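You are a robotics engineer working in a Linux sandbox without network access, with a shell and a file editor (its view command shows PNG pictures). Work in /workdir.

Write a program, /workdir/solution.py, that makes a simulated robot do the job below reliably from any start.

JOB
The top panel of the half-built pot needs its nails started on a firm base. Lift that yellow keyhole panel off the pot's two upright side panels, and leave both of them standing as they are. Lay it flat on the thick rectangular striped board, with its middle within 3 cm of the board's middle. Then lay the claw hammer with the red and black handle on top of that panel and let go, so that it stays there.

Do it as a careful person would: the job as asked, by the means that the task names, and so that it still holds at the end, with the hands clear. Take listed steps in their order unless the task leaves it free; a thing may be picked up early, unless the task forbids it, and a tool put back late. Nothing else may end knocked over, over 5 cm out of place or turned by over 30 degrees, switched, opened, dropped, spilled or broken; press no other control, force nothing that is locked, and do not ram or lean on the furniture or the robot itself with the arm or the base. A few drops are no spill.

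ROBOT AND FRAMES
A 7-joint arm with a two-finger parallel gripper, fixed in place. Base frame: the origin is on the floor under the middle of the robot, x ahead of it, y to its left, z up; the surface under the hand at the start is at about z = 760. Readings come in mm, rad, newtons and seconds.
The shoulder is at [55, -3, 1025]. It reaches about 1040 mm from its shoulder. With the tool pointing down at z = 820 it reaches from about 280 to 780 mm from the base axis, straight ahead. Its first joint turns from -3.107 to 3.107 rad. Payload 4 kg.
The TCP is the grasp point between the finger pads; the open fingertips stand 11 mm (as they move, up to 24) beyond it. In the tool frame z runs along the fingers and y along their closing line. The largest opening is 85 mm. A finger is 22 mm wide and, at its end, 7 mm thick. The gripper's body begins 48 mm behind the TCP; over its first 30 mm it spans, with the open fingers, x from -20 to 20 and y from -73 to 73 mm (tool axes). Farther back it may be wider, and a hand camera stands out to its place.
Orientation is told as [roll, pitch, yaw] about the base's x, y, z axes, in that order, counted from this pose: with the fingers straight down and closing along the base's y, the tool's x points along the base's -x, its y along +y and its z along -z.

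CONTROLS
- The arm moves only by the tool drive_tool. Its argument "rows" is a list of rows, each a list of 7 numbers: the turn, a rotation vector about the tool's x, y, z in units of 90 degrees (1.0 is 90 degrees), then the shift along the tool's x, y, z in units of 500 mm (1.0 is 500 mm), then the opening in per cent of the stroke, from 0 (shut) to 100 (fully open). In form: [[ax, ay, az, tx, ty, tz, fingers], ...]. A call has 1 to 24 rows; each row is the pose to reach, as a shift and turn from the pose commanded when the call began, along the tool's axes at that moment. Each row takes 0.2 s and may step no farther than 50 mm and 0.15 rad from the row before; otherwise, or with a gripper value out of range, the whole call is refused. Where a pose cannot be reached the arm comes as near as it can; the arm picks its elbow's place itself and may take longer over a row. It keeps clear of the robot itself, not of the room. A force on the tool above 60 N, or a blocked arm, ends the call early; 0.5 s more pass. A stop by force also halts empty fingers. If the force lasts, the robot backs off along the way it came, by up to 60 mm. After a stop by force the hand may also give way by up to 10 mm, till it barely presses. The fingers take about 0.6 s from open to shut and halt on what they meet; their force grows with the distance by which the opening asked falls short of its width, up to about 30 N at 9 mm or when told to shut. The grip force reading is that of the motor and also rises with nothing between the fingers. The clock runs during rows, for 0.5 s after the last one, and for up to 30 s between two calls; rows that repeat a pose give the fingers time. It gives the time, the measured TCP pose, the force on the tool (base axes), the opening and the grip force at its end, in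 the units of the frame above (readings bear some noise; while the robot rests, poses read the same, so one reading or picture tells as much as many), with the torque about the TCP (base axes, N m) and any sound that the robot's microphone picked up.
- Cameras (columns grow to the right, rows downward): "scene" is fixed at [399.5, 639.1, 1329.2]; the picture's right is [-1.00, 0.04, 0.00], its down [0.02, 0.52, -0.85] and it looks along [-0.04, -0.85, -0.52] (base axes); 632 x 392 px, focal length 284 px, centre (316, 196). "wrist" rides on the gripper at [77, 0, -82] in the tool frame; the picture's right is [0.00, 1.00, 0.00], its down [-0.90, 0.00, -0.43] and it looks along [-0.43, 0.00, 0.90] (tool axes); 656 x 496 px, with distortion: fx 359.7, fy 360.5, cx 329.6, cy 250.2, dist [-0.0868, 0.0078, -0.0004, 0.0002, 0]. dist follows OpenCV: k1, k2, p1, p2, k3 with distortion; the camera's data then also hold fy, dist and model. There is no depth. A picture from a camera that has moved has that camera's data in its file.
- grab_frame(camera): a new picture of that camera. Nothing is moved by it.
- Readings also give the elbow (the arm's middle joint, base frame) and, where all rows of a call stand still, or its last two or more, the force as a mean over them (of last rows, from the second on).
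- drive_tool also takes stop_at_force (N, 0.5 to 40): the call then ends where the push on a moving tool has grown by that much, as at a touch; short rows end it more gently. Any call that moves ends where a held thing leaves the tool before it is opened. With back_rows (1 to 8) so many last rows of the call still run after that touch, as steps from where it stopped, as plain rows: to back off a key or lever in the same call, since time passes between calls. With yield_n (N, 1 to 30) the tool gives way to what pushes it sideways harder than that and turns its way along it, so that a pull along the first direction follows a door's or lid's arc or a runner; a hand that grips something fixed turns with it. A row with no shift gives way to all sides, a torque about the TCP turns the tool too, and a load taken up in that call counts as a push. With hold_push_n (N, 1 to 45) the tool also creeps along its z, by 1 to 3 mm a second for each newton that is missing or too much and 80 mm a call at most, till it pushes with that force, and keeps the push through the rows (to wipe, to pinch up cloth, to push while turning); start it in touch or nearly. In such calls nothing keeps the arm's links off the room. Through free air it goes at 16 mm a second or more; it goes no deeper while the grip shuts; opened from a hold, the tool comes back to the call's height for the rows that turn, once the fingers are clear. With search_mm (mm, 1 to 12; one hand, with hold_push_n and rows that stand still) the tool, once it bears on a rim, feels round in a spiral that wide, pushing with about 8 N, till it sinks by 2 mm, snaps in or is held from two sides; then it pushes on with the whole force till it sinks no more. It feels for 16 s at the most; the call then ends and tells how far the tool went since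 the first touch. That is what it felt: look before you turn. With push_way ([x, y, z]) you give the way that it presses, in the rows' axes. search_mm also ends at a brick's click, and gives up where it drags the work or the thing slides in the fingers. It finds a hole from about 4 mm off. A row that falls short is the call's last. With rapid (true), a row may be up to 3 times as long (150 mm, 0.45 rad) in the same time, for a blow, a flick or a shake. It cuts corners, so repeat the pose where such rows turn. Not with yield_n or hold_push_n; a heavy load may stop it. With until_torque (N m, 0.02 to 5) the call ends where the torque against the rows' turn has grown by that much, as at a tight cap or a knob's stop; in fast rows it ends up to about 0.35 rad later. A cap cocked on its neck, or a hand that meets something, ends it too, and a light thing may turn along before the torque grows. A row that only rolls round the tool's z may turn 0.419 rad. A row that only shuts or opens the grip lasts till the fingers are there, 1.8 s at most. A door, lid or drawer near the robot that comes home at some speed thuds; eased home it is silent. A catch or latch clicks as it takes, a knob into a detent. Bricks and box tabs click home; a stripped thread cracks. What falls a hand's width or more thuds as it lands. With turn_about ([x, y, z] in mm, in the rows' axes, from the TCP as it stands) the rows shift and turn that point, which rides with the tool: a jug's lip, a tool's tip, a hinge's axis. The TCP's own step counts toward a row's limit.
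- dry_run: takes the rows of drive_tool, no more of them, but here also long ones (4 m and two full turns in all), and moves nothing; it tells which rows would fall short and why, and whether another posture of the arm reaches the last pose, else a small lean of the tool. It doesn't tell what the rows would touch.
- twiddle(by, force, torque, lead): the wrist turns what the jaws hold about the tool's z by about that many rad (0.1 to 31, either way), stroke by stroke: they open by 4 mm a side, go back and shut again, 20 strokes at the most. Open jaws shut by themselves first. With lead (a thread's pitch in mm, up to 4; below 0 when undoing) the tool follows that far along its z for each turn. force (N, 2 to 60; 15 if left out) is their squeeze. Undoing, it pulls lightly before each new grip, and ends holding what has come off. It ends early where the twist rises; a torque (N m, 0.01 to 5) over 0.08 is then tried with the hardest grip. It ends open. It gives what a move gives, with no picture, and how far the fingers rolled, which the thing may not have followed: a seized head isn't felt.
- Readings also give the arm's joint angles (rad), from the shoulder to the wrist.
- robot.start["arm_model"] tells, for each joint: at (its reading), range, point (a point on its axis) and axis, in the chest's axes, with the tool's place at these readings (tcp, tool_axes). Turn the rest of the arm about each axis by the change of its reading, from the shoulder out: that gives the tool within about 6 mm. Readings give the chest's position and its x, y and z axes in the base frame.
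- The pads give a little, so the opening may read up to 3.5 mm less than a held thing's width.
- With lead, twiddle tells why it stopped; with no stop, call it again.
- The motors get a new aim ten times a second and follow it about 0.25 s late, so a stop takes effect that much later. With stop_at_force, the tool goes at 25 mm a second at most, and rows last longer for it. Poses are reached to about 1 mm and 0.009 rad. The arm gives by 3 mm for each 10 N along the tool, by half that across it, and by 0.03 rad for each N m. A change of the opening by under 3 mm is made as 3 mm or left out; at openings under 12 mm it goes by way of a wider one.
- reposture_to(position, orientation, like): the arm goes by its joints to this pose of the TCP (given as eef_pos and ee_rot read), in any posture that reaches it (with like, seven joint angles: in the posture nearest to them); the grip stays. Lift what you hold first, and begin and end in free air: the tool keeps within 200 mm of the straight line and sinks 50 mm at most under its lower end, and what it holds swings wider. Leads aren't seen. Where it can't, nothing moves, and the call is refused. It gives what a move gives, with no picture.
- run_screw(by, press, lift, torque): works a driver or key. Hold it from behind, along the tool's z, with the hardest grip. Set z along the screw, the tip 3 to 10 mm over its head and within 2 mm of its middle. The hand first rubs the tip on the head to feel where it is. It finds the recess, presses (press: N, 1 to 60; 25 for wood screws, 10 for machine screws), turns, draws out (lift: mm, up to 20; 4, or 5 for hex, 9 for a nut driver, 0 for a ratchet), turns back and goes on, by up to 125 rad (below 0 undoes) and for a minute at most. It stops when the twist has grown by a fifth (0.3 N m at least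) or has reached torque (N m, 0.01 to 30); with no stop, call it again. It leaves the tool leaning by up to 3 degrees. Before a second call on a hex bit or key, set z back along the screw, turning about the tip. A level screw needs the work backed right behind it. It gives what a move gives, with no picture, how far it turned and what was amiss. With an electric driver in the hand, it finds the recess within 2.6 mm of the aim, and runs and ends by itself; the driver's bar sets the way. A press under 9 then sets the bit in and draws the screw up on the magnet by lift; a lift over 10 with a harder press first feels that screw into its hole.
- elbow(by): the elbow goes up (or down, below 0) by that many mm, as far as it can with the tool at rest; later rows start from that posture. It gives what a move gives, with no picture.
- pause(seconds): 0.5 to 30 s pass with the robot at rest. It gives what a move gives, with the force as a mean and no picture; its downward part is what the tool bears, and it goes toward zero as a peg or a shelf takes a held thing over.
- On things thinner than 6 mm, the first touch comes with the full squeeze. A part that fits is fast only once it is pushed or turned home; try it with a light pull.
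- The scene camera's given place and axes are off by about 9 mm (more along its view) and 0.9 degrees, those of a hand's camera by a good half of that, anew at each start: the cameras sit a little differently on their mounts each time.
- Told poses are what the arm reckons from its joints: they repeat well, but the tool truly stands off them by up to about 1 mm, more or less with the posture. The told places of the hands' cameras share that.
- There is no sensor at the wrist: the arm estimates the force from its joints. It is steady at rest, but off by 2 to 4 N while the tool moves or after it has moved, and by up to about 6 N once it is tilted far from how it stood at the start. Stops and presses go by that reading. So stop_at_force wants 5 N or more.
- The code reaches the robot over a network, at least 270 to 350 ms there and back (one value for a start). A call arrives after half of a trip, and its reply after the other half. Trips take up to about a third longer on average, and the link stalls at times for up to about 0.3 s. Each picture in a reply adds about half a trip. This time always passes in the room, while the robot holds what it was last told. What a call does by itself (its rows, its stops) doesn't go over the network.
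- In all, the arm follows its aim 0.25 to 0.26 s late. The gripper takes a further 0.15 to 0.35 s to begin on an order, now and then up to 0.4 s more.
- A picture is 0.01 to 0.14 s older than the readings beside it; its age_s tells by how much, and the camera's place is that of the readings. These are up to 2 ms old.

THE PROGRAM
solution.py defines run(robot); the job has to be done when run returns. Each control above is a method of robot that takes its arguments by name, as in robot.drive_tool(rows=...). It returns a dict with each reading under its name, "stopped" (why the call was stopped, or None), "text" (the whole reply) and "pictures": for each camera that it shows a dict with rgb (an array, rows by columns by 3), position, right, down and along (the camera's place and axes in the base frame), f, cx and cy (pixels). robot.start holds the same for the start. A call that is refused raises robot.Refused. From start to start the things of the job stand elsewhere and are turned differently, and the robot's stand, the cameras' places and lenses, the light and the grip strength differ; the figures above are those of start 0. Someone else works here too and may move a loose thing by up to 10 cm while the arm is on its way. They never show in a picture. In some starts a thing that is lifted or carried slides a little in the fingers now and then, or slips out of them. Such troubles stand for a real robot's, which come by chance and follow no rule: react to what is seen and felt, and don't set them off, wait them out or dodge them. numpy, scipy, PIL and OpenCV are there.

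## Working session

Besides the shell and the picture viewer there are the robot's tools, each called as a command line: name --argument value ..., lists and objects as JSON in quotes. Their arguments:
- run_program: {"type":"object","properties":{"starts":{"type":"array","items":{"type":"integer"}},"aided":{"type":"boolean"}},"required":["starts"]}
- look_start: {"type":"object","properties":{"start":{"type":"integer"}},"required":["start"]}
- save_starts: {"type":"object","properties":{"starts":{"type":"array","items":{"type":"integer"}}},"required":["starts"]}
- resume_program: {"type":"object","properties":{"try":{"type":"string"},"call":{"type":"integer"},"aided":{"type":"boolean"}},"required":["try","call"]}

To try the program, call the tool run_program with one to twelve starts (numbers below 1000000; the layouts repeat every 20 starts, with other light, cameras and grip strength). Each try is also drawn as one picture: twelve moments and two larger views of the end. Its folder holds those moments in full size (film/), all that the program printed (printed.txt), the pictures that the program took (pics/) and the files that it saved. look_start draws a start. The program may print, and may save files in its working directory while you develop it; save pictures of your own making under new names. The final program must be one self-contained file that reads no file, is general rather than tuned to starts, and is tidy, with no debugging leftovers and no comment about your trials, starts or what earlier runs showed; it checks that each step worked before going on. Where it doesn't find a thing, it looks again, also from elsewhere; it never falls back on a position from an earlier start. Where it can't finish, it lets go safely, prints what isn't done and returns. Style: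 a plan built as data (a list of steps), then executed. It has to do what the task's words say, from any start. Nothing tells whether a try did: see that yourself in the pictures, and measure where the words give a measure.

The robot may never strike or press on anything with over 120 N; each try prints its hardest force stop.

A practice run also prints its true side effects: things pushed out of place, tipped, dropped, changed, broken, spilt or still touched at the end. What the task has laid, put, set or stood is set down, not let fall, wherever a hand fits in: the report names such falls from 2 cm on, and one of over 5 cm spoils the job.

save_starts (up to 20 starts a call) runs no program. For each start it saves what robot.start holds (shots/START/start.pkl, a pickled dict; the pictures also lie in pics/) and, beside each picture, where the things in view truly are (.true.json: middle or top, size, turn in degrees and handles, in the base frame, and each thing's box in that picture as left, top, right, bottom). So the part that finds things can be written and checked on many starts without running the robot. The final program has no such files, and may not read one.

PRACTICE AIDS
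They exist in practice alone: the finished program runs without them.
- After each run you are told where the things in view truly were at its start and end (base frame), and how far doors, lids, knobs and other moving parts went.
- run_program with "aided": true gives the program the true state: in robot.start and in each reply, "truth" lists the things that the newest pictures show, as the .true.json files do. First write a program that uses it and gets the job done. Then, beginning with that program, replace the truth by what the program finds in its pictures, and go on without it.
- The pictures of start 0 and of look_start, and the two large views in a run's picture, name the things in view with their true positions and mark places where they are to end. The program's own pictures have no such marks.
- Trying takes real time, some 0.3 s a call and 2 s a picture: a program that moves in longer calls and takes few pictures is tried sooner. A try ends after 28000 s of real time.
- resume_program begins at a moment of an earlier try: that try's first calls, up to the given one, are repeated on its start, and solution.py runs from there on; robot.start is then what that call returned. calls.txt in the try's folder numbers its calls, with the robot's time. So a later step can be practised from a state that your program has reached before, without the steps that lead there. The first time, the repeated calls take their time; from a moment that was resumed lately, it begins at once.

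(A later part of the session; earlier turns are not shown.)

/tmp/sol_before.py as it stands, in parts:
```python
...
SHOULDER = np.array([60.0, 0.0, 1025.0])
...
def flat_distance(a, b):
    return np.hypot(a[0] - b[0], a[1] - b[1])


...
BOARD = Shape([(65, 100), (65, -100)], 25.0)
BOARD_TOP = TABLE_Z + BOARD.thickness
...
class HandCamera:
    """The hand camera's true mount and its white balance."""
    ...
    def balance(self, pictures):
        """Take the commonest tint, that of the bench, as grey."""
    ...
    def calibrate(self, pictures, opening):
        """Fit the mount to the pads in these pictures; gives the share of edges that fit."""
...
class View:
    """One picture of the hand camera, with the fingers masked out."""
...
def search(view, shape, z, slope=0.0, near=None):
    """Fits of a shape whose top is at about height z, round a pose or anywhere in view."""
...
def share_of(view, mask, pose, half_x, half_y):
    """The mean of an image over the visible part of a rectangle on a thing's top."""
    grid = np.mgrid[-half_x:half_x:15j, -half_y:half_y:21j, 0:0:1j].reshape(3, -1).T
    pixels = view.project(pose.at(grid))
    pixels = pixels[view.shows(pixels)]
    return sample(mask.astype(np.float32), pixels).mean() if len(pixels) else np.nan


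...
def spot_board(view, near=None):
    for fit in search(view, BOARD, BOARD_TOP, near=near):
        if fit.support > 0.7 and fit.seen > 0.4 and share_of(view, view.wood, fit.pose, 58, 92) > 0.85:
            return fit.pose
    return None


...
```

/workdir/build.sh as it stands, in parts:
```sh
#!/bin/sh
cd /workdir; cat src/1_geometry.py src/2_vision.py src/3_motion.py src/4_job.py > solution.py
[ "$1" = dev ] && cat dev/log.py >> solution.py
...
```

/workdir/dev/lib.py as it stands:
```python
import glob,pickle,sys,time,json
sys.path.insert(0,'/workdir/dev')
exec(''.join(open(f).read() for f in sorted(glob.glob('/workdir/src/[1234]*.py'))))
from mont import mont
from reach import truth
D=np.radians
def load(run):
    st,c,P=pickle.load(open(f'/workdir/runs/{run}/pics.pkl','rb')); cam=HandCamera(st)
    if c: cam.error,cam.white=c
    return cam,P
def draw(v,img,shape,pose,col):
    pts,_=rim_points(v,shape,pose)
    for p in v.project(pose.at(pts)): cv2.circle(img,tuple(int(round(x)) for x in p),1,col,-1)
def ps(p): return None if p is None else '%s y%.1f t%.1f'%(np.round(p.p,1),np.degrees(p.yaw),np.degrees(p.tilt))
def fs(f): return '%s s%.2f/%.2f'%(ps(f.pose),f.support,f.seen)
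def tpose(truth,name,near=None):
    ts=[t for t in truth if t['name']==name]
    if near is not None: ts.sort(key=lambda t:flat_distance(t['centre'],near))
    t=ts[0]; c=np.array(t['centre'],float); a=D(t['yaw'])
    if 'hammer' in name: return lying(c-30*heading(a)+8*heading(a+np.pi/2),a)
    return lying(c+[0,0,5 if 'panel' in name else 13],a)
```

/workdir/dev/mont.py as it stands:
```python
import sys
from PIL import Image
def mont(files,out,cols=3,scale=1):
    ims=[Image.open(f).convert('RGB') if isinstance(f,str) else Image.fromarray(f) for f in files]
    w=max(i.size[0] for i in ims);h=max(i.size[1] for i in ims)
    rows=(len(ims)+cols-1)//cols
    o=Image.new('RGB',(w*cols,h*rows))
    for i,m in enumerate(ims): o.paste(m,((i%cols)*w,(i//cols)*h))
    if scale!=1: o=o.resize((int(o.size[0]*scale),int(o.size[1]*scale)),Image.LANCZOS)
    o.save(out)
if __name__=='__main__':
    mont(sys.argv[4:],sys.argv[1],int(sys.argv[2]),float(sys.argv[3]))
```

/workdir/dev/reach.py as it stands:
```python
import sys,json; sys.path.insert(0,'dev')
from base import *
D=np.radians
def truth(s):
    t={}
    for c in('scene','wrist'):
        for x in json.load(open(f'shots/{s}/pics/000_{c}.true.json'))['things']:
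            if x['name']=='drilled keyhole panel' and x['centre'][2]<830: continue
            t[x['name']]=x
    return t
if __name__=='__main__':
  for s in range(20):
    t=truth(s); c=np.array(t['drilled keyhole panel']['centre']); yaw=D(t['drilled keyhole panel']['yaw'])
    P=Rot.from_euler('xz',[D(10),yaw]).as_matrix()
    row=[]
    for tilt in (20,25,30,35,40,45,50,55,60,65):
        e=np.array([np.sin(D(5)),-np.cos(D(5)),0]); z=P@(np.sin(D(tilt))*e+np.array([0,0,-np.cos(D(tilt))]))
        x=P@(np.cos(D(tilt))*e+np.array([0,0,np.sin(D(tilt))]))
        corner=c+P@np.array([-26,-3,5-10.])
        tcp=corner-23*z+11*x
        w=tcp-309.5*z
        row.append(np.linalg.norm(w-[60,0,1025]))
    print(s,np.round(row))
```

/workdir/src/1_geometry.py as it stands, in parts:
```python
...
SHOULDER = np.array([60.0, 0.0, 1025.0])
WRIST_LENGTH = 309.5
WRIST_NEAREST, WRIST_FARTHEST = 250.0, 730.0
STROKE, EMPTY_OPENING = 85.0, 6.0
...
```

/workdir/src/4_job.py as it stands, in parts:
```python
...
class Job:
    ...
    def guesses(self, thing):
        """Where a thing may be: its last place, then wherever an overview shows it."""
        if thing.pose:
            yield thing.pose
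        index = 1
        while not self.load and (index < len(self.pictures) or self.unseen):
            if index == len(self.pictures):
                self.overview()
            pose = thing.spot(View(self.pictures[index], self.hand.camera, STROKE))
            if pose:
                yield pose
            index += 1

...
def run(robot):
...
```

View /tmp/a232.png

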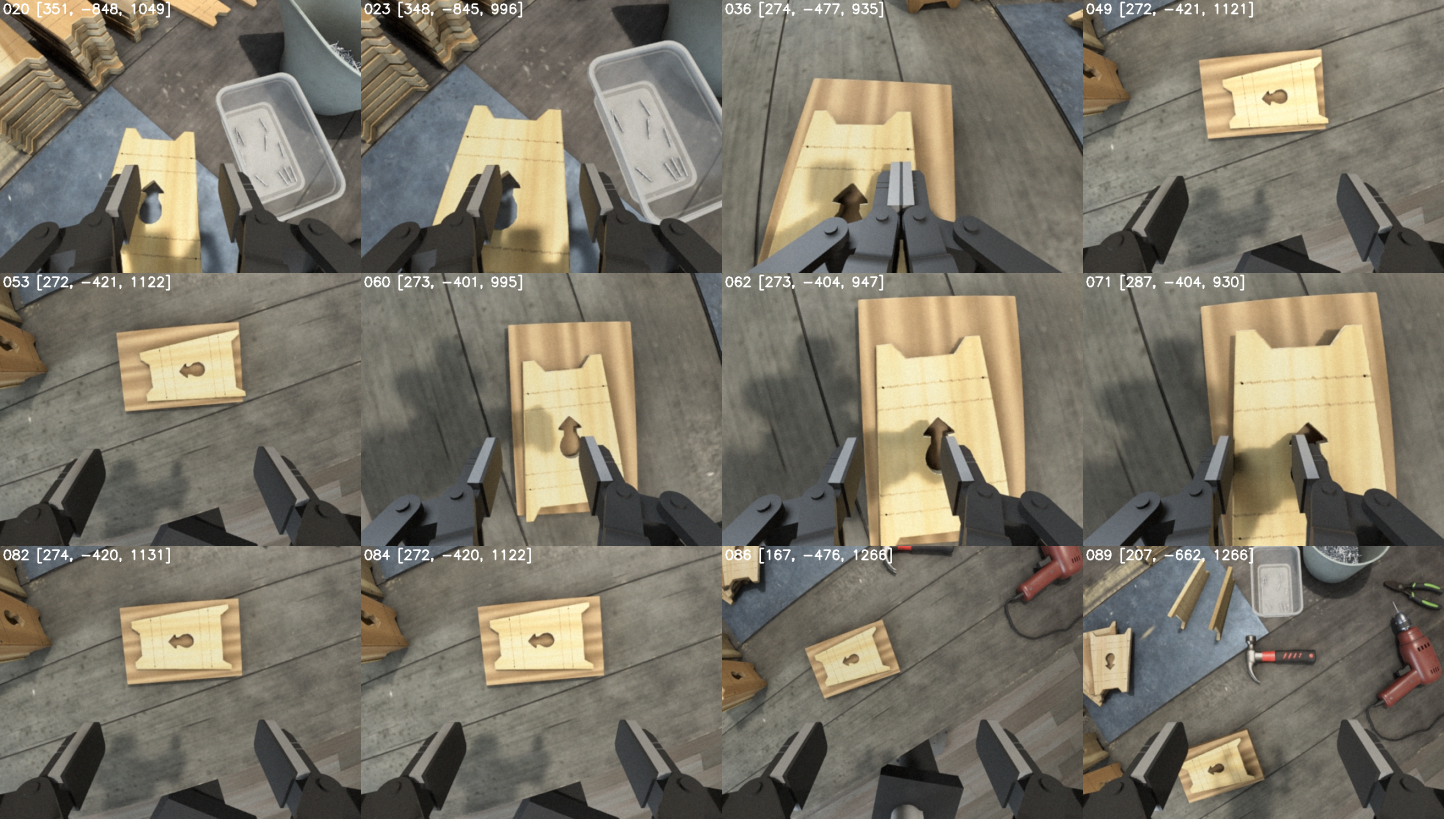

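View /tmp/a238.png

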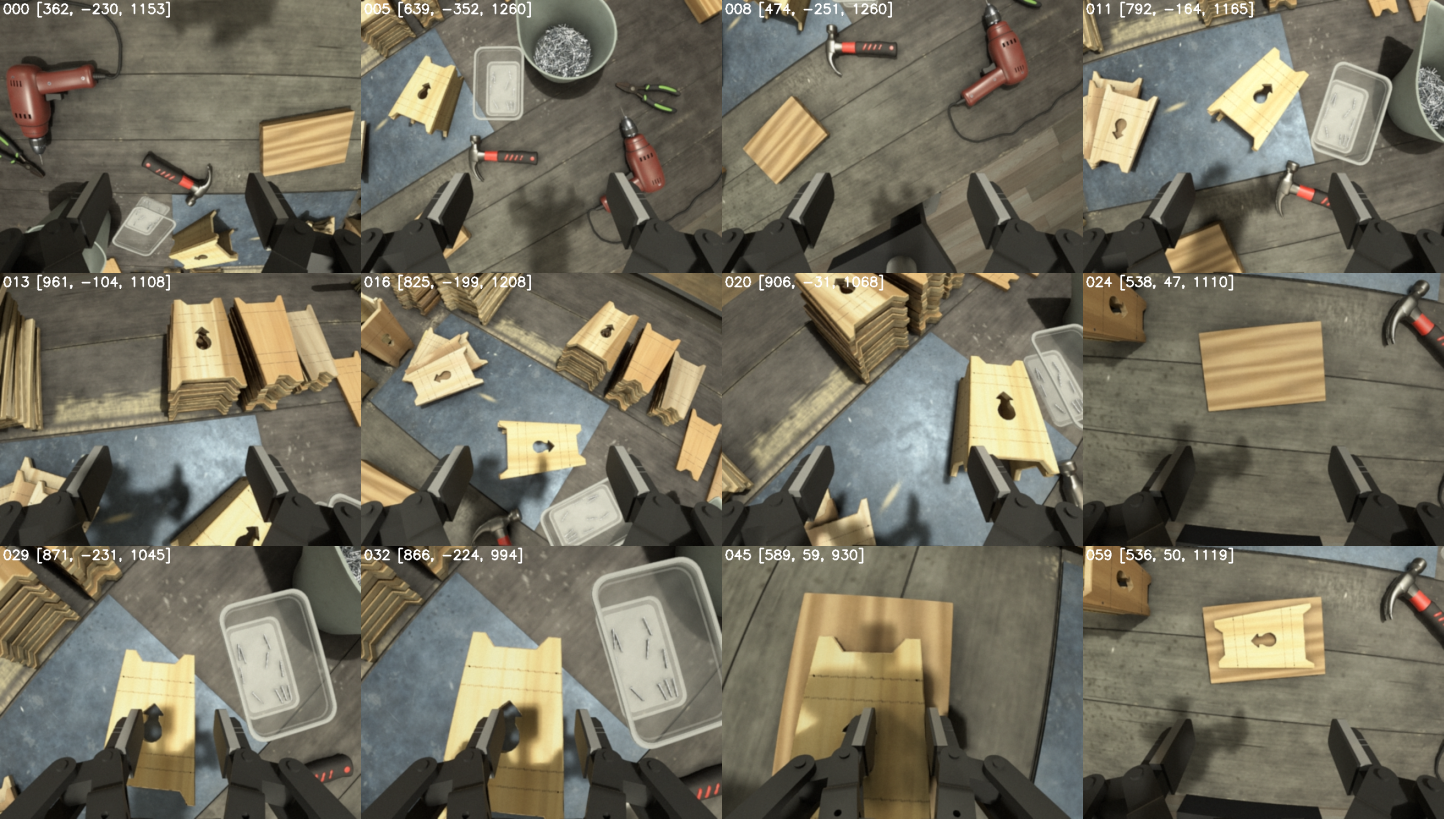

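```bash
cd /workdir && cat src/2_vision.py
```

```text
# ---------------------------------------------------------------- pictures

def to_pixels(points, lens):
    """Pixels of points that are given in a camera's own axes."""
    depth = np.maximum(points[..., 2], 1.0)
    x, y = points[..., 0] / depth, points[..., 1] / depth
    k1, k2, p1, p2, k3 = lens["dist"]
    r = x * x + y * y
    gain = 1 + r * (k1 + r * (k2 + r * k3))
    u = x * gain + 2 * p1 * x * y + p2 * (r + 2 * x * x)
    v = y * gain + p1 * (r + 2 * y * y) + 2 * p2 * x * y
    return np.stack([lens["cx"] + lens["f"] * u, lens["cy"] + lens["fy"] * v], -1)


def sample(image, pixels, order=1):
    return map_coordinates(image, [pixels[..., 1], pixels[..., 0]], order=order, mode="nearest")


def pixel_normals(project, points, along):
    """Pixels of edge points, and the unit normals of those edges in the picture."""
    pixels = project(points)
    tangent = project(points + along) - pixels
    tangent /= np.linalg.norm(tangent, axis=1, keepdims=True) + 1e-9
    return pixels, np.stack([tangent[:, 1], -tangent[:, 0]], 1)


def steps_across(image, pixels, normals, span):
    """Offsets along the normals, and by how much the image falls at each of them."""
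    offsets = np.arange(-span - 1, span + 1.01, 0.25)
    profile = sample(image, pixels[:, None] + offsets[:, None] * normals[:, None])
    return offsets[4:-4], profile[:, :-8] - profile[:, 8:]


def strongest(offsets, strength):
    """Offset and height of the peak in each row."""
    peak = strength.max(1)
    near = np.abs(offsets - offsets[strength.argmax(1)][:, None]) <= 1.0
    weight = np.clip(strength - 0.7 * peak[:, None], 0, None) * near + 1e-12
    return (weight * offsets).sum(1) / weight.sum(1), peak


def told_camera(picture):
    axes = np.column_stack([picture["right"], picture["down"], picture["along"]])
    return Pose(np.array(picture["position"], float), Rotation.from_matrix(axes).as_matrix())


def pad_edges(opening):
    """Points on the pads' visible edges: place, direction, brighter side and finger."""
    rows = []
    for side in (-1, 1):
        for a, b, bright, count in PAD_EDGES:
            a, b = ((np.array(end) + [0, opening / 2, tip_reach(opening)]) * [1, side, 1]
                    for end in (a, b))
            rows += [[*point, *(b - a) / np.linalg.norm(b - a), *np.multiply(bright, [1, side, 1]), side]
                     for point in np.linspace(a, b, count)]
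    rows = np.array(rows)
    return rows[:, :3], rows[:, 3:6], rows[:, 6:9], rows[:, 9]


class HandCamera:
    """The hand camera's true mount and its white balance."""

    def __init__(self, start):
        picture = start["pictures"]["wrist"]
        self.lens = {key: picture[key] for key in ("f", "fy", "cx", "cy", "dist")}
        self.told = tool_pose(start).inverse().times(told_camera(picture))
        self.error = np.zeros(6)
        self.white = np.ones(3)

    def mount(self, error=None):
        error = self.error if error is None else error
        return self.told.times(Pose(error[:3], turn(error[3:])))

    def pixels(self, tool_points, error=None):
        return to_pixels(self.mount(error).inverse().at(tool_points), self.lens)

    def balance(self, pictures):
        """Take the commonest tint, that of the bench, as grey."""
        rgb = np.concatenate([p["rgb"][:280:4, ::4].reshape(-1, 3) for p in pictures]) + 1.0
        tint = rgb / rgb.mean(1, keepdims=True)
        white = np.median(tint, 0)
        for _ in range(8):
            white = np.average(tint, 0, np.exp(-((tint - white) ** 2).sum(1) / 0.004) + 1e-12)
        self.white = white

    def calibrate(self, pictures, opening):
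        """Fit the mount to the pads in these pictures; gives the share of edges that fit."""
        images = [cv2.GaussianBlur(np.log(p["rgb"].mean(2, dtype=np.float32) + 12), (0, 0), 0.6)
                  for p in pictures]
        points, along, bright, side = pad_edges(opening)
        one_way = bright.any(1)
        doubt = np.array([5, 5, 5, 0.002, 0.002, 0.005])

        def edges_at(error):
            pixels, normals = pixel_normals(lambda p: self.pixels(p, error), points, along)
            to_bright = ((self.pixels(points + bright, error) - pixels) * normals).sum(1)
            return pixels, np.where(to_bright[:, None] > 0, -normals, normals)

        def signed(fall):
            return np.where(one_way.reshape(-1, *[1] * (fall.ndim - 1)), fall, np.abs(fall))

        def shifted_targets(depth):
            pixels, normals = edges_at(np.array([0, 0, depth, 0, 0, 0.0]))
            votes = 0
            for image in images:
                before, after = (np.array([cv2.getRectSubPix(image, (91, 91), tuple(p)) for p in spots])
                                 for spots in (pixels - normals, pixels + normals))
                votes = votes + np.tanh(signed(before - after) / 0.2)
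            maps = [votes[side == s].sum(0) for s in (-1, 1)]
            both = sum(cv2.dilate(m, np.ones((7, 5), np.uint8)) for m in maps)
            v, u = np.unravel_index(both.argmax(), both.shape)
            window = np.zeros_like(both)
            window[max(v - 3, 0):v + 4, max(u - 2, 0):u + 3] = 1
            shifts = [np.array(cv2.minMaxLoc((m + 1e3) * window)[3]) - 45 for m in maps]
            return both.max(), pixels + np.where(side[:, None] < 0, *shifts), normals

        def misses(error):
            return ((self.pixels(points, error) - target) * normals).sum(1)

        _, target, normals = max(map(shifted_targets, np.arange(-16, 16.1, 1.0)), key=lambda r: r[0])
        weight = np.ones(len(points))
        for span in (0, 3, 2, 2):
            if span:
                pixels, normals = edges_at(self.error)
                found = [steps_across(image, pixels, normals, span) for image in images]
                offset, peak = strongest(found[0][0], np.mean([signed(f[1]) for f in found], 0))
                target, weight = pixels + offset[:, None] * normals, np.tanh(np.maximum(peak, 0) / 0.12)
            self.error = least_squares(lambda e: np.r_[weight * misses(e), 0.8 * e / doubt], self.error,
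                                       loss="soft_l1", f_scale=0.7, x_scale=doubt).x
        return np.mean((np.abs(misses(self.error)) < 1.0) & (weight > 0.4))


def tool_pose(reading):
    axes = Rotation.from_euler("xyz", reading["ee_rot"]).as_matrix() @ TOOL_DOWN
    return Pose(np.array(reading["eef_pos"], float), axes)


class View:
    """One picture of the hand camera, with the fingers masked out."""

    def __init__(self, picture, camera, opening):
        self.lens = camera.lens
        self.tool = told_camera(picture).times(camera.told.inverse())
        self.eye = self.tool.times(camera.mount())
        self.to_eye = self.eye.inverse()
        rgb = cv2.GaussianBlur((picture["rgb"] / camera.white).astype(np.float32), (0, 0), 0.6)
        r, g, b = np.moveaxis(rgb, 2, 0)
        self.light = g
        self.yellow = (r + g) / 2 - b
        overexposed = picture["rgb"][..., :2].min(2) > 232
        self.wood = (self.yellow > 0.07 * g + 4) & (r - g < 1.8 * (g - b)) | overexposed
        self.red = np.where(np.abs(g - b) < 0.4 * (r - g), (r - g) / (r + 25), 0)
        self.free = np.zeros(g.shape, np.uint8)
        self.free[3:-8, 3:-3] = 1
        self._hide_fingers(opening)

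    def _hide_fingers(self, opening):
        tip, y = tip_reach(opening), opening / 2
        pad = [(13, y - 1.5, tip + 1), (13, y + 9, tip + 1), (9, y + 17, tip - 8),
               (13, y - 1.5, tip - 40), (14, y + 20, tip - 36)]
        links = [(16, y - 1, tip - 42), (12, y + 30, tip - 33), (14, 78, -56), (20, y / 2, -62)]
        for side in (-1, 1):
            for part in (pad, links):
                self.hide(self.tool.at([(sx * a, side * b, c) for a, b, c in part for sx in (-1, 1)]))

    def hide(self, corners):
        """Mask out the convex body with these corners."""
        corners = np.asarray(corners)
        share = np.linspace(0, 1, 5)[:, None, None, None]
        points = (corners[:, None] * share + corners * (1 - share)).reshape(-1, 3)
        hull = cv2.convexHull(np.clip(self.project(points), -3000, 3000).astype(np.int32))
        cv2.fillConvexPoly(self.free, hull, 0)

    def project(self, points):
        return to_pixels(self.to_eye.at(points), self.lens)

    def shows(self, pixels):
        return sample(self.free, pixels, 0) > 0

    def on_level(self, pixel, z):
        """The point at height z that a pixel shows."""
        lens = self.lens
        matrix = np.array([[lens["f"], 0, lens["cx"]], [0, lens["fy"], lens["cy"]], [0, 0, 1]])
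        x, y = cv2.undistortPoints(np.array([[pixel]], float), matrix, np.array(lens["dist"]))[0, 0]
        ray = self.eye.R @ [x, y, 1.0]
        return self.eye.p + ray * (z - self.eye.p[2]) / min(ray[2], -0.05)

    def scale(self, point):
        """Pixels per mm at that point."""
        return self.lens["f"] / max(self.to_eye.at(point)[2], 30.0)


# ---------------------------------------------------------------- finding things

Fit = namedtuple("Fit", "pose support seen pinned")
FREE = np.eye(6)
LEVEL = FREE[[0, 1, 5]]


def rim_points(view, shape, pose):
    """The rim that bounds a shape in this view: for the board, the foot of a near side."""
    points = shape.points.copy()
    facing = ((pose.inverse().at(view.eye.p) - points) * shape.normals).sum(1) > 0
    if shape is BOARD:
        points[facing, 2] -= shape.thickness
    return points, facing


def fit_outline(view, shape, pose, slack, freedom=FREE):
    """Refine a pose, right to about slack mm, on the picture's edges.

    The rows of freedom are the shifts and turns that are allowed. Gives the share of the
    visible rim that lies on an edge, the share of the rim that is visible, and whether
    those edges hold the shape both along and across.
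    """
    doubt = np.where(freedom[:, :3].any(1), 30.0, 0.3)
    along = np.cross(shape.normals, UP)
    tolerance = max(0.9, (0.6 if freedom is FREE else 1.3) * view.scale(pose.p))

    def stepped(step):
        shift, angles = np.split(step @ freedom, 2)
        return Pose(pose.p + shift, turn(angles) @ pose.R)

    for share, least in ((1.0, 3), (0.7, 3), (0.4, 3), (0, 3), (0, 2), (0, 2)):
        span = max(share * slack * view.scale(pose.p), least, tolerance)
        points, facing = rim_points(view, shape, pose)
        pixels, normals = pixel_normals(view.project, pose.at(points), along @ pose.R.T)
        seen = view.shows(pixels + span * normals) & view.shows(pixels - span * normals)
        offsets, yellow = steps_across(view.yellow, pixels, normals, round(span))
        _, light = steps_across(view.light, pixels, normals, round(span))
        strength = np.maximum(yellow, 0) + np.maximum(light, 0) * (0.15 if shape is BOARD else 0.6)
        offset, peak = strongest(offsets, strength * (1 - 0.3 * (offsets / span) ** 2))
        good = seen & (peak > 4.0)
        if good.sum() < 15:
            return Fit(pose, 0.0, seen.mean(), False)
        weight = good * np.tanh(peak / 12.0) * np.where(facing, 0.5, 1.0)
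        target = pixels + offset[:, None] * normals

        def misses(step):
            return ((view.project(stepped(step).at(points)) - target) * normals).sum(1)

        step = least_squares(lambda s: np.r_[weight * misses(s), s / doubt], np.zeros(len(freedom)),
                             loss="cauchy", f_scale=max(0.5, span / 4), x_scale=doubt, max_nfev=12).x
        on_edge = good & (np.abs(misses(step)) < tolerance)
        pose = stepped(step)
    pinned = np.linalg.svd(shape.normals * on_edge[:, None], compute_uv=False)[1] ** 2 > 4.5
    return Fit(pose, on_edge.sum() / seen.sum(), seen.mean(), pinned)


def refit(view, shape, pose, freedom=FREE):
    """The best fit of a shape that should be within a centimetre of this pose."""
    fits = [fit_outline(view, shape, pose, slack, freedom) for slack in (2.0, 4.0, 8.0)]
    best = max(fits, key=lambda fit: fit.support - 0.01 * np.linalg.norm(fit.pose.p - pose.p))
    return fit_outline(view, shape, best.pose, 2.0, freedom)


def refit_held_panel(view, pose):
    """A pinched panel can only slide between the pads and turn about their closing line."""
    starts = [Pose(pose.p + slide * pose.R[:, 1], turn(tip * view.tool.R[:, 1]) @ pose.R)
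              for slide in (0, -4, 4, -8, 8, -12, 12) for tip in (0, -0.07, 0.07)]
    return max((fit_outline(view, PANEL, start, 2.0) for start in starts),
               key=lambda fit: fit.support - np.dot((0.002, 0.3), gap(fit.pose, pose)))


def likely_poses(view, shape, z, slope, near, radius, count):
    """Poses, best first, at which the shape's rim parts wood from a darker or greyer ground."""
    cell, margin = 2.0, 130.0
    size = int(2 * (radius + margin) / cell)
    origin = np.array([near[0], near[1]]) - radius - margin
    grid = np.moveaxis(np.indices((size, size)), 0, 2) * cell + origin
    pixels = view.project(np.dstack([grid, np.full((size, size), z)])).astype(np.float32)

    def from_above(image):
        return cv2.remap(image.astype(np.float32), pixels, None, cv2.INTER_LINEAR)

    free = from_above(view.free) > 0.99
    wood = from_above(view.wood) * free
    tone = wood + (0.0 if shape is BOARD else 2.5) * np.log(from_above(view.light) + 20)
    tone = np.where(free, tone, np.nan).astype(np.float32).ravel()
    shown = cv2.blur(free.astype(np.float32), (35, 35))
    woody = (cv2.blur(wood, (35, 35)) > 0.6 * shown) & (shown > (0.3 if radius > 200 else -1))
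    woody |= (shown < 0.3) & (radius <= 200)
    places = grid[::3, ::3][woody[::3, ::3]]
    places = places[np.linalg.norm(places - near[:2], axis=1) < radius]
    if not len(places):
        return []
    yaws = np.arange(0, np.pi if shape is BOARD else 2 * np.pi, np.radians(6))
    probes = np.array([shape.points[::2] + side * 5.0 * shape.normals[::2] for side in (-1, 1)])
    scores = []
    for yaw in yaws:
        turned = lying([0, 0, 0], yaw, slope).at(probes)
        stretch = (view.eye.p[2] - z) / (view.eye.p[2] - z - turned[..., 2:])
        spots = (places[:, None, None] + turned[..., :2] - view.eye.p[:2]) * stretch + view.eye.p[:2]
        index = np.clip(((spots - origin) / cell + 0.5).astype(np.int32), 0, size - 1)
        values = tone[index[..., 0] * size + index[..., 1]]
        scores.append(np.nansum(np.clip(values[:, 0] - values[:, 1], -0.5, 0.5), 1))
    scores, poses = np.array(scores), []
    while len(poses) < count and scores.max() > 0:
        i, j = np.unravel_index(scores.argmax(), scores.shape)
        poses.append(lying([*places[j], z], yaws[i], slope))
        scores[np.ix_(np.abs(wrap(yaws - yaws[i])) < 0.35,
                      np.linalg.norm(places - places[j], axis=1) < 25)] = 0
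    return poses


def search(view, shape, z, slope=0.0, near=None):
    """Fits of a shape whose top is at about height z, round a pose or anywhere in view."""
    if near is None:
        middle, radius = view.on_level((330, 170), z), 1.1 * (view.eye.p[2] - z)
    else:
        middle, radius = near.p, 140.0
    starts = likely_poses(view, shape, z, slope, middle, radius, 8)
    fits = [fit_outline(view, shape, pose, 9.0, LEVEL) for pose in starts]
    if shape is PANEL:
        fits = [fit_outline(view, shape, fit.pose, 4.0) for fit in fits]
    return sorted((fit for fit in fits if fit.pinned), key=lambda fit: -fit.support * np.sqrt(fit.seen))


def share_of(view, mask, pose, half_x, half_y):
    """The mean of an image over the visible part of a rectangle on a thing's top."""
    grid = np.mgrid[-half_x:half_x:15j, -half_y:half_y:21j, 0:0:1j].reshape(3, -1).T
    pixels = view.project(pose.at(grid))
    pixels = pixels[view.shows(pixels)]
    return sample(mask.astype(np.float32), pixels).mean() if len(pixels) else np.nan


def find_hammer(view, z):
    """The hammer with its axis at height z: a red neck, red stripes and a red dot in a row."""
    red = ((view.red > 0.2) & (view.free > 0)).astype(np.uint8)
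    count, _, stats, centres = cv2.connectedComponentsWithStats(red)
    blobs = []
    for k in range(1, count):
        place = view.on_level(centres[k], z + HAMMER_SKIN) - HAMMER_SKIN * UP
        ray = (view.eye.p - place) / np.linalg.norm(view.eye.p - place)
        area = stats[k, cv2.CC_STAT_AREA] / view.scale(place) ** 2 * abs(ray @ view.eye.R[:, 2])
        blobs.append((centres[k], place, area))
    best, best_score = None, 0.0
    for _, neck, area in blobs:
        if not 300 < area < 1300:
            continue
        for centre, _, dot_area in blobs:
            way = view.on_level(centre, z + HAMMER_RADIUS) - neck
            length = np.hypot(way[0], way[1])
            if not (20 < dot_area < 220 and 0.85 < length / HAMMER_DOT < 1.17):
                continue
            pose = lying(neck, azimuth(way))
            score = hammer_score(view, pose, length / HAMMER_DOT)
            if score > max(best_score, 0.6):
                best, best_score = (pose, length / HAMMER_DOT), score
    return best


def hammer_score(view, pose, scale):
    """How well the stripes, and the black grip between them and the dot, fit a pose."""
    def redness(xs, y=0.0):
        points = [(scale * x, y, HAMMER_RADIUS) for x in xs]
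        return sample(view.red, view.project(pose.at(points)))

    stripes = np.mean([redness(x + np.arange(-5, 6)).max() > 0.13 for x in HAMMER_STRIPES])
    grip = np.r_[redness((26, 29, 87, 91)), redness((88, 100), 11), redness((88, 100), -11)]
    return stripes * np.mean(grip < 0.13)


def spot_pot(view, near=None):
    """A keyhole panel that rests, sloping, on the two side panels."""
    for fit in search(view, PANEL, POT_TOP, POT_SLOPE, near):
        if (fit.support > 0.75 and fit.seen > 0.6 and abs(fit.pose.p[2] - POT_TOP - 3) < 17
                and abs(fit.pose.R[2, 1] - POT_SLOPE) < 0.08):
            return fit.pose
    return None


def spot_panel(view, near=None):
    """A keyhole panel round a pose, whatever it rests on; else one that is flat on the bench."""
    rests = [(TABLE_Z + PANEL.thickness, 0.0)]
    if near is not None:
        fit = refit(view, PANEL, near)
        if fit.support > 0.88 and fit.seen > 0.35 and (fit.pinned or gap(fit.pose, near)[0] < 12):
            return fit.pose
        rests += [(LAID_TOP, 0.0), (POT_TOP, POT_SLOPE)]
    fits = [fit for z, slope in rests for fit in search(view, PANEL, z, slope, near)
            if fit.support > 0.68 + 0.12 / fit.seen and fit.pose.tilt < 0.5
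            and (near is not None or fit.pose.p[2] < BOARD_TOP)]
    return max(fits, key=lambda fit: fit.support + 0.2 * fit.seen).pose if fits else None


def spot_board(view, near=None):
    for fit in search(view, BOARD, BOARD_TOP, near=near):
        if fit.support > 0.7 and fit.seen > 0.4 and share_of(view, view.wood, fit.pose, 58, 92) > 0.85:
            return fit.pose
    return None


def side_panels_stand(view, pot):
    """Each shows its top edge under where the panel's long edge was, and bare ground at both sides."""
    def wood(side, offset, depth=PANEL.thickness):
        strip = lying([side * POT_HALF_WIDTH + offset, 0, -depth], -side * PANEL_TAPER)
        return share_of(view, view.wood, pot.times(strip), 2, 50)

    def bare(side, offset):
        return min(wood(side, offset), wood(side, offset, POT_TOP - TABLE_Z)) < 0.3

    return all(wood(side, 0) > 0.8 and bare(side, -14) and bare(side, 14) for side in (-1, 1))


def spot_hammer(view, _near=None):
    """The hammer, on the bench, the board or the laid panel, as its size in the picture tells."""
    found = [find_hammer(view, z + HAMMER_RADIUS) for z in (TABLE_Z, BOARD_TOP, LAID_TOP)]
    found = [hit for hit in found if hit]
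    return min(found, key=lambda hit: abs(hit[1] - 1))[0] if found else None
```

```bash
cd /workdir && cat > dev/raw.py <<'EOF'
exec(open('/workdir/dev/lib.py').read())
from PIL import Image
ST=pickle.load(open('/workdir/shots/0/start.pkl','rb'))
def loadraw(run):
    P=[]
    for f in sorted(glob.glob(f'/workdir/runs/{run}/pics/*_wrist.png')):
        d=json.load(open(f[:-3]+'json')); d['rgb']=np.array(Image.open(f).convert('RGB')); P.append(d)
    cam=HandCamera(ST)
    cam.lens={k:P[0][k] for k in ("f","fy","cx","cy","dist")}
    cam.balance(P[:3]); q=cam.calibrate(P[:3],85.0)
    return cam,P,q
EOF
cat > dev/t_238.py <<'EOF'
exec(open('/workdir/dev/raw.py').read())
cam,P,q=loadraw('019_start238'); print(q,cam.error.round(3))
ims=[]
g=None
for i in (1,2,4,5,6,7):
    v=View(P[i],cam,85.)
    near=None if i<3 else (g if i<7 else g2)
    fits=search(v,BOARD,BOARD_TOP,near=near)
    print(i,[fs(f)+' w%.2f'%share_of(v,v.wood,f.pose,58,92) for f in fits[:3]])
    r=spot_board(v,near)
    if i==1: g=r
    if i==2: g2=r
    img=P[i]['rgb'].copy()
    if fits: draw(v,img,BOARD,r or fits[0].pose,(255,0,0) if r else (0,255,0))
    ims.append(img)
mont(ims,'/tmp/m.png',3,0.7)
EOF
python3 dev/t_238.py
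```

```text
0.8796296296296297 [ 2.484e+00  2.620e-01 -7.045e+00 -2.000e-03 -1.000e-03  1.000e-03]
1 ['[1145.5 -128.1  785. ] y90.8 t0.0 s0.74/0.48 w0.95', '[ 871.3 -141.7  785. ] y25.7 t0.0 s0.39/1.00 w0.81', '[ 889.  -178.4  785. ] y25.8 t0.0 s0.38/1.00 w0.80']
2 ['[561.   47.9 785. ] y10.9 t0.0 s0.81/1.00 w1.00', '[519.8  75.3 785. ] y100.9 t0.0 s0.56/0.71 w0.82', '[532.8   8.2 785. ] y100.9 t0.0 s0.48/0.84 w0.73']
4 ['[1193.9 -176.   785. ] y82.6 t0.0 s0.53/1.00 w0.99', '[1143.8 -169.8  785. ] y83.1 t0.0 s0.45/1.00 w0.95', '[1254.7 -172.2  785. ] y92.6 t0.0 s0.41/1.00 w0.72']
5 ['[1210.7 -143.   785. ] y92.5 t0.0 s0.53/1.00 w0.92', '[1212.3 -142.9  785. ] y92.5 t0.0 s0.52/1.00 w0.91', '[1111.7 -107.   785. ] y177.4 t0.0 s0.35/1.00 w0.67']
6 ['[1181.2 -175.   785. ] y81.9 t0.0 s0.43/0.90 w0.99', '[1108.9 -196.6  785. ] y0.3 t0.0 s0.40/1.00 w0.98', '[1108.5 -112.1  785. ] y-179.7 t0.0 s0.40/1.00 w0.64']
7 ['[561.9  49.7 785. ] y10.8 t0.0 s1.00/1.00 w1.00', '[602.7  21.6 785. ] y100.7 t0.0 s0.45/1.00 w0.67', '[521.   77.8 785. ] y100.9 t0.0 s0.43/1.00 w0.67']
```

View /tmp/m.png

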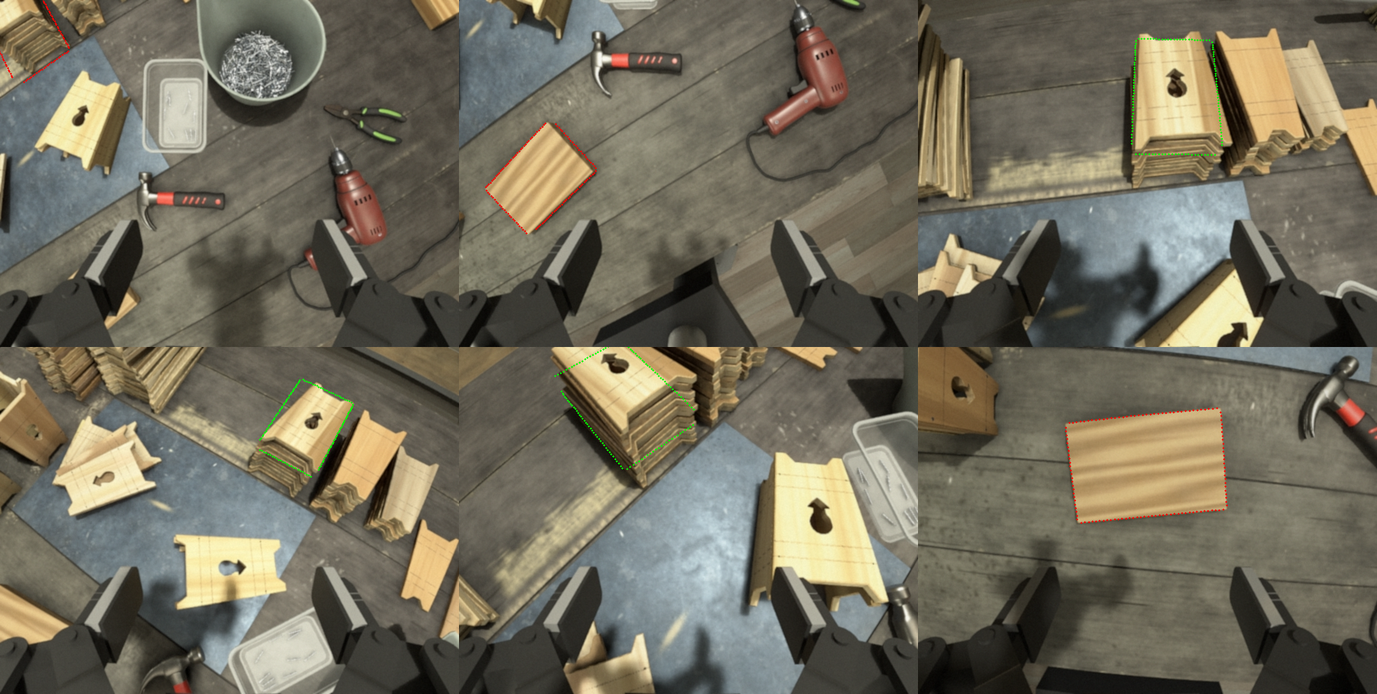

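```bash
cd /workdir && cat > dev/t_false.py <<'EOF'
exec(open('/workdir/dev/raw.py').read())
from multiprocessing import Pool
import os
os.chdir('/workdir')
def one(run):
    s=int(run.split('start')[1])%20; T=truth(s)
    cam,P,q=loadraw(run); out=[]; n=0
    for i,p in enumerate(P):
        if i==0 or p['position'][2]<1235: continue
        v=View(p,cam,85.); n+=1
        for name,f in (('drilled keyhole panel',spot_pot),('scrap board',spot_board),('claw hammer',spot_hammer)):
            r=f(v)
            if r is not None and flat_distance(r.p,T[name]['centre'])>55:
                out.append(f'{run} #{i} false {name} {ps(r)} r={flat_distance(r.p,SHOULDER):.0f}')
    return n,q,out
if __name__=='__main__':
    runs=[d.split('/')[-1] for pre in sys.argv[1:] for d in sorted(glob.glob(f'/workdir/runs/{pre}_*'))]
    with Pool(os.cpu_count()) as p: R=p.map(one,runs)
    print('overviews',sum(r[0] for r in R),'min calib',min(r[1] for r in R))
    for r in R:
        for l in r[2]: print(l)
EOF
nproc; OMP_NUM_THREADS=1 timeout 560 python3 dev/t_false.py 016 017 018 019
```

```text
2
overviews 136 min calib 0.7870370370370371
018_start227 #17 false claw hammer [556.4  55.2 798. ] y-15.4 t0.0 r=499
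019_start231 #4 false scrap board [1095.6  177.2  785. ] y98.3 t0.0 r=1051
019_start231 #19 false scrap board [1100.  -181.6  785. ] y90.2 t0.0 r=1056
019_start231 #19 false claw hammer [531.3  85.3 798. ] y13.8 t0.0 r=479
019_start238 #1 false scrap board [1145.5 -128.1  785. ] y90.8 t0.0 r=1093
```

```bash
cd /workdir && cp solution.py dev/solution_v019.py && python3 - <<'EOF'
p='src/4_job.py'
s=open(p).read()
s=s.replace('''        """Where a thing may be: its last place, then wherever an overview shows it."""''','''        """Where a thing may be: its last place, then wherever an overview shows it within reach."""''')
s=s.replace('''            if pose:
                yield pose
            index += 1''','''            if pose and np.linalg.norm(pose.p - SHOULDER) < ARM_REACH:
                yield pose
            index += 1''')
open(p,'w').write(s)
p='src/1_geometry.py'
s=open(p).read()
s=s.replace('''WRIST_LENGTH = 309.5
''','''ARM_REACH, WRIST_LENGTH = 1040.0, 309.5
''')
open(p,'w').write(s)
EOF
./build.sh && diff dev/solution_v019.py solution.py; python3 -c "import ast;ast.parse(open('solution.py').read())"; awk 'length>105' solution.py | wc -l
```

```text
1113 solution.py
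24c24
< WRIST_LENGTH = 309.5
---
> ARM_REACH, WRIST_LENGTH = 1040.0, 309.5
825c825
<         """Where a thing may be: its last place, then wherever an overview shows it."""
---
>         """Where a thing may be: its last place, then wherever an overview shows it within reach."""
833c833
<             if pose:
---
>             if pose and np.linalg.norm(pose.p - SHOULDER) < ARM_REACH:
0
```

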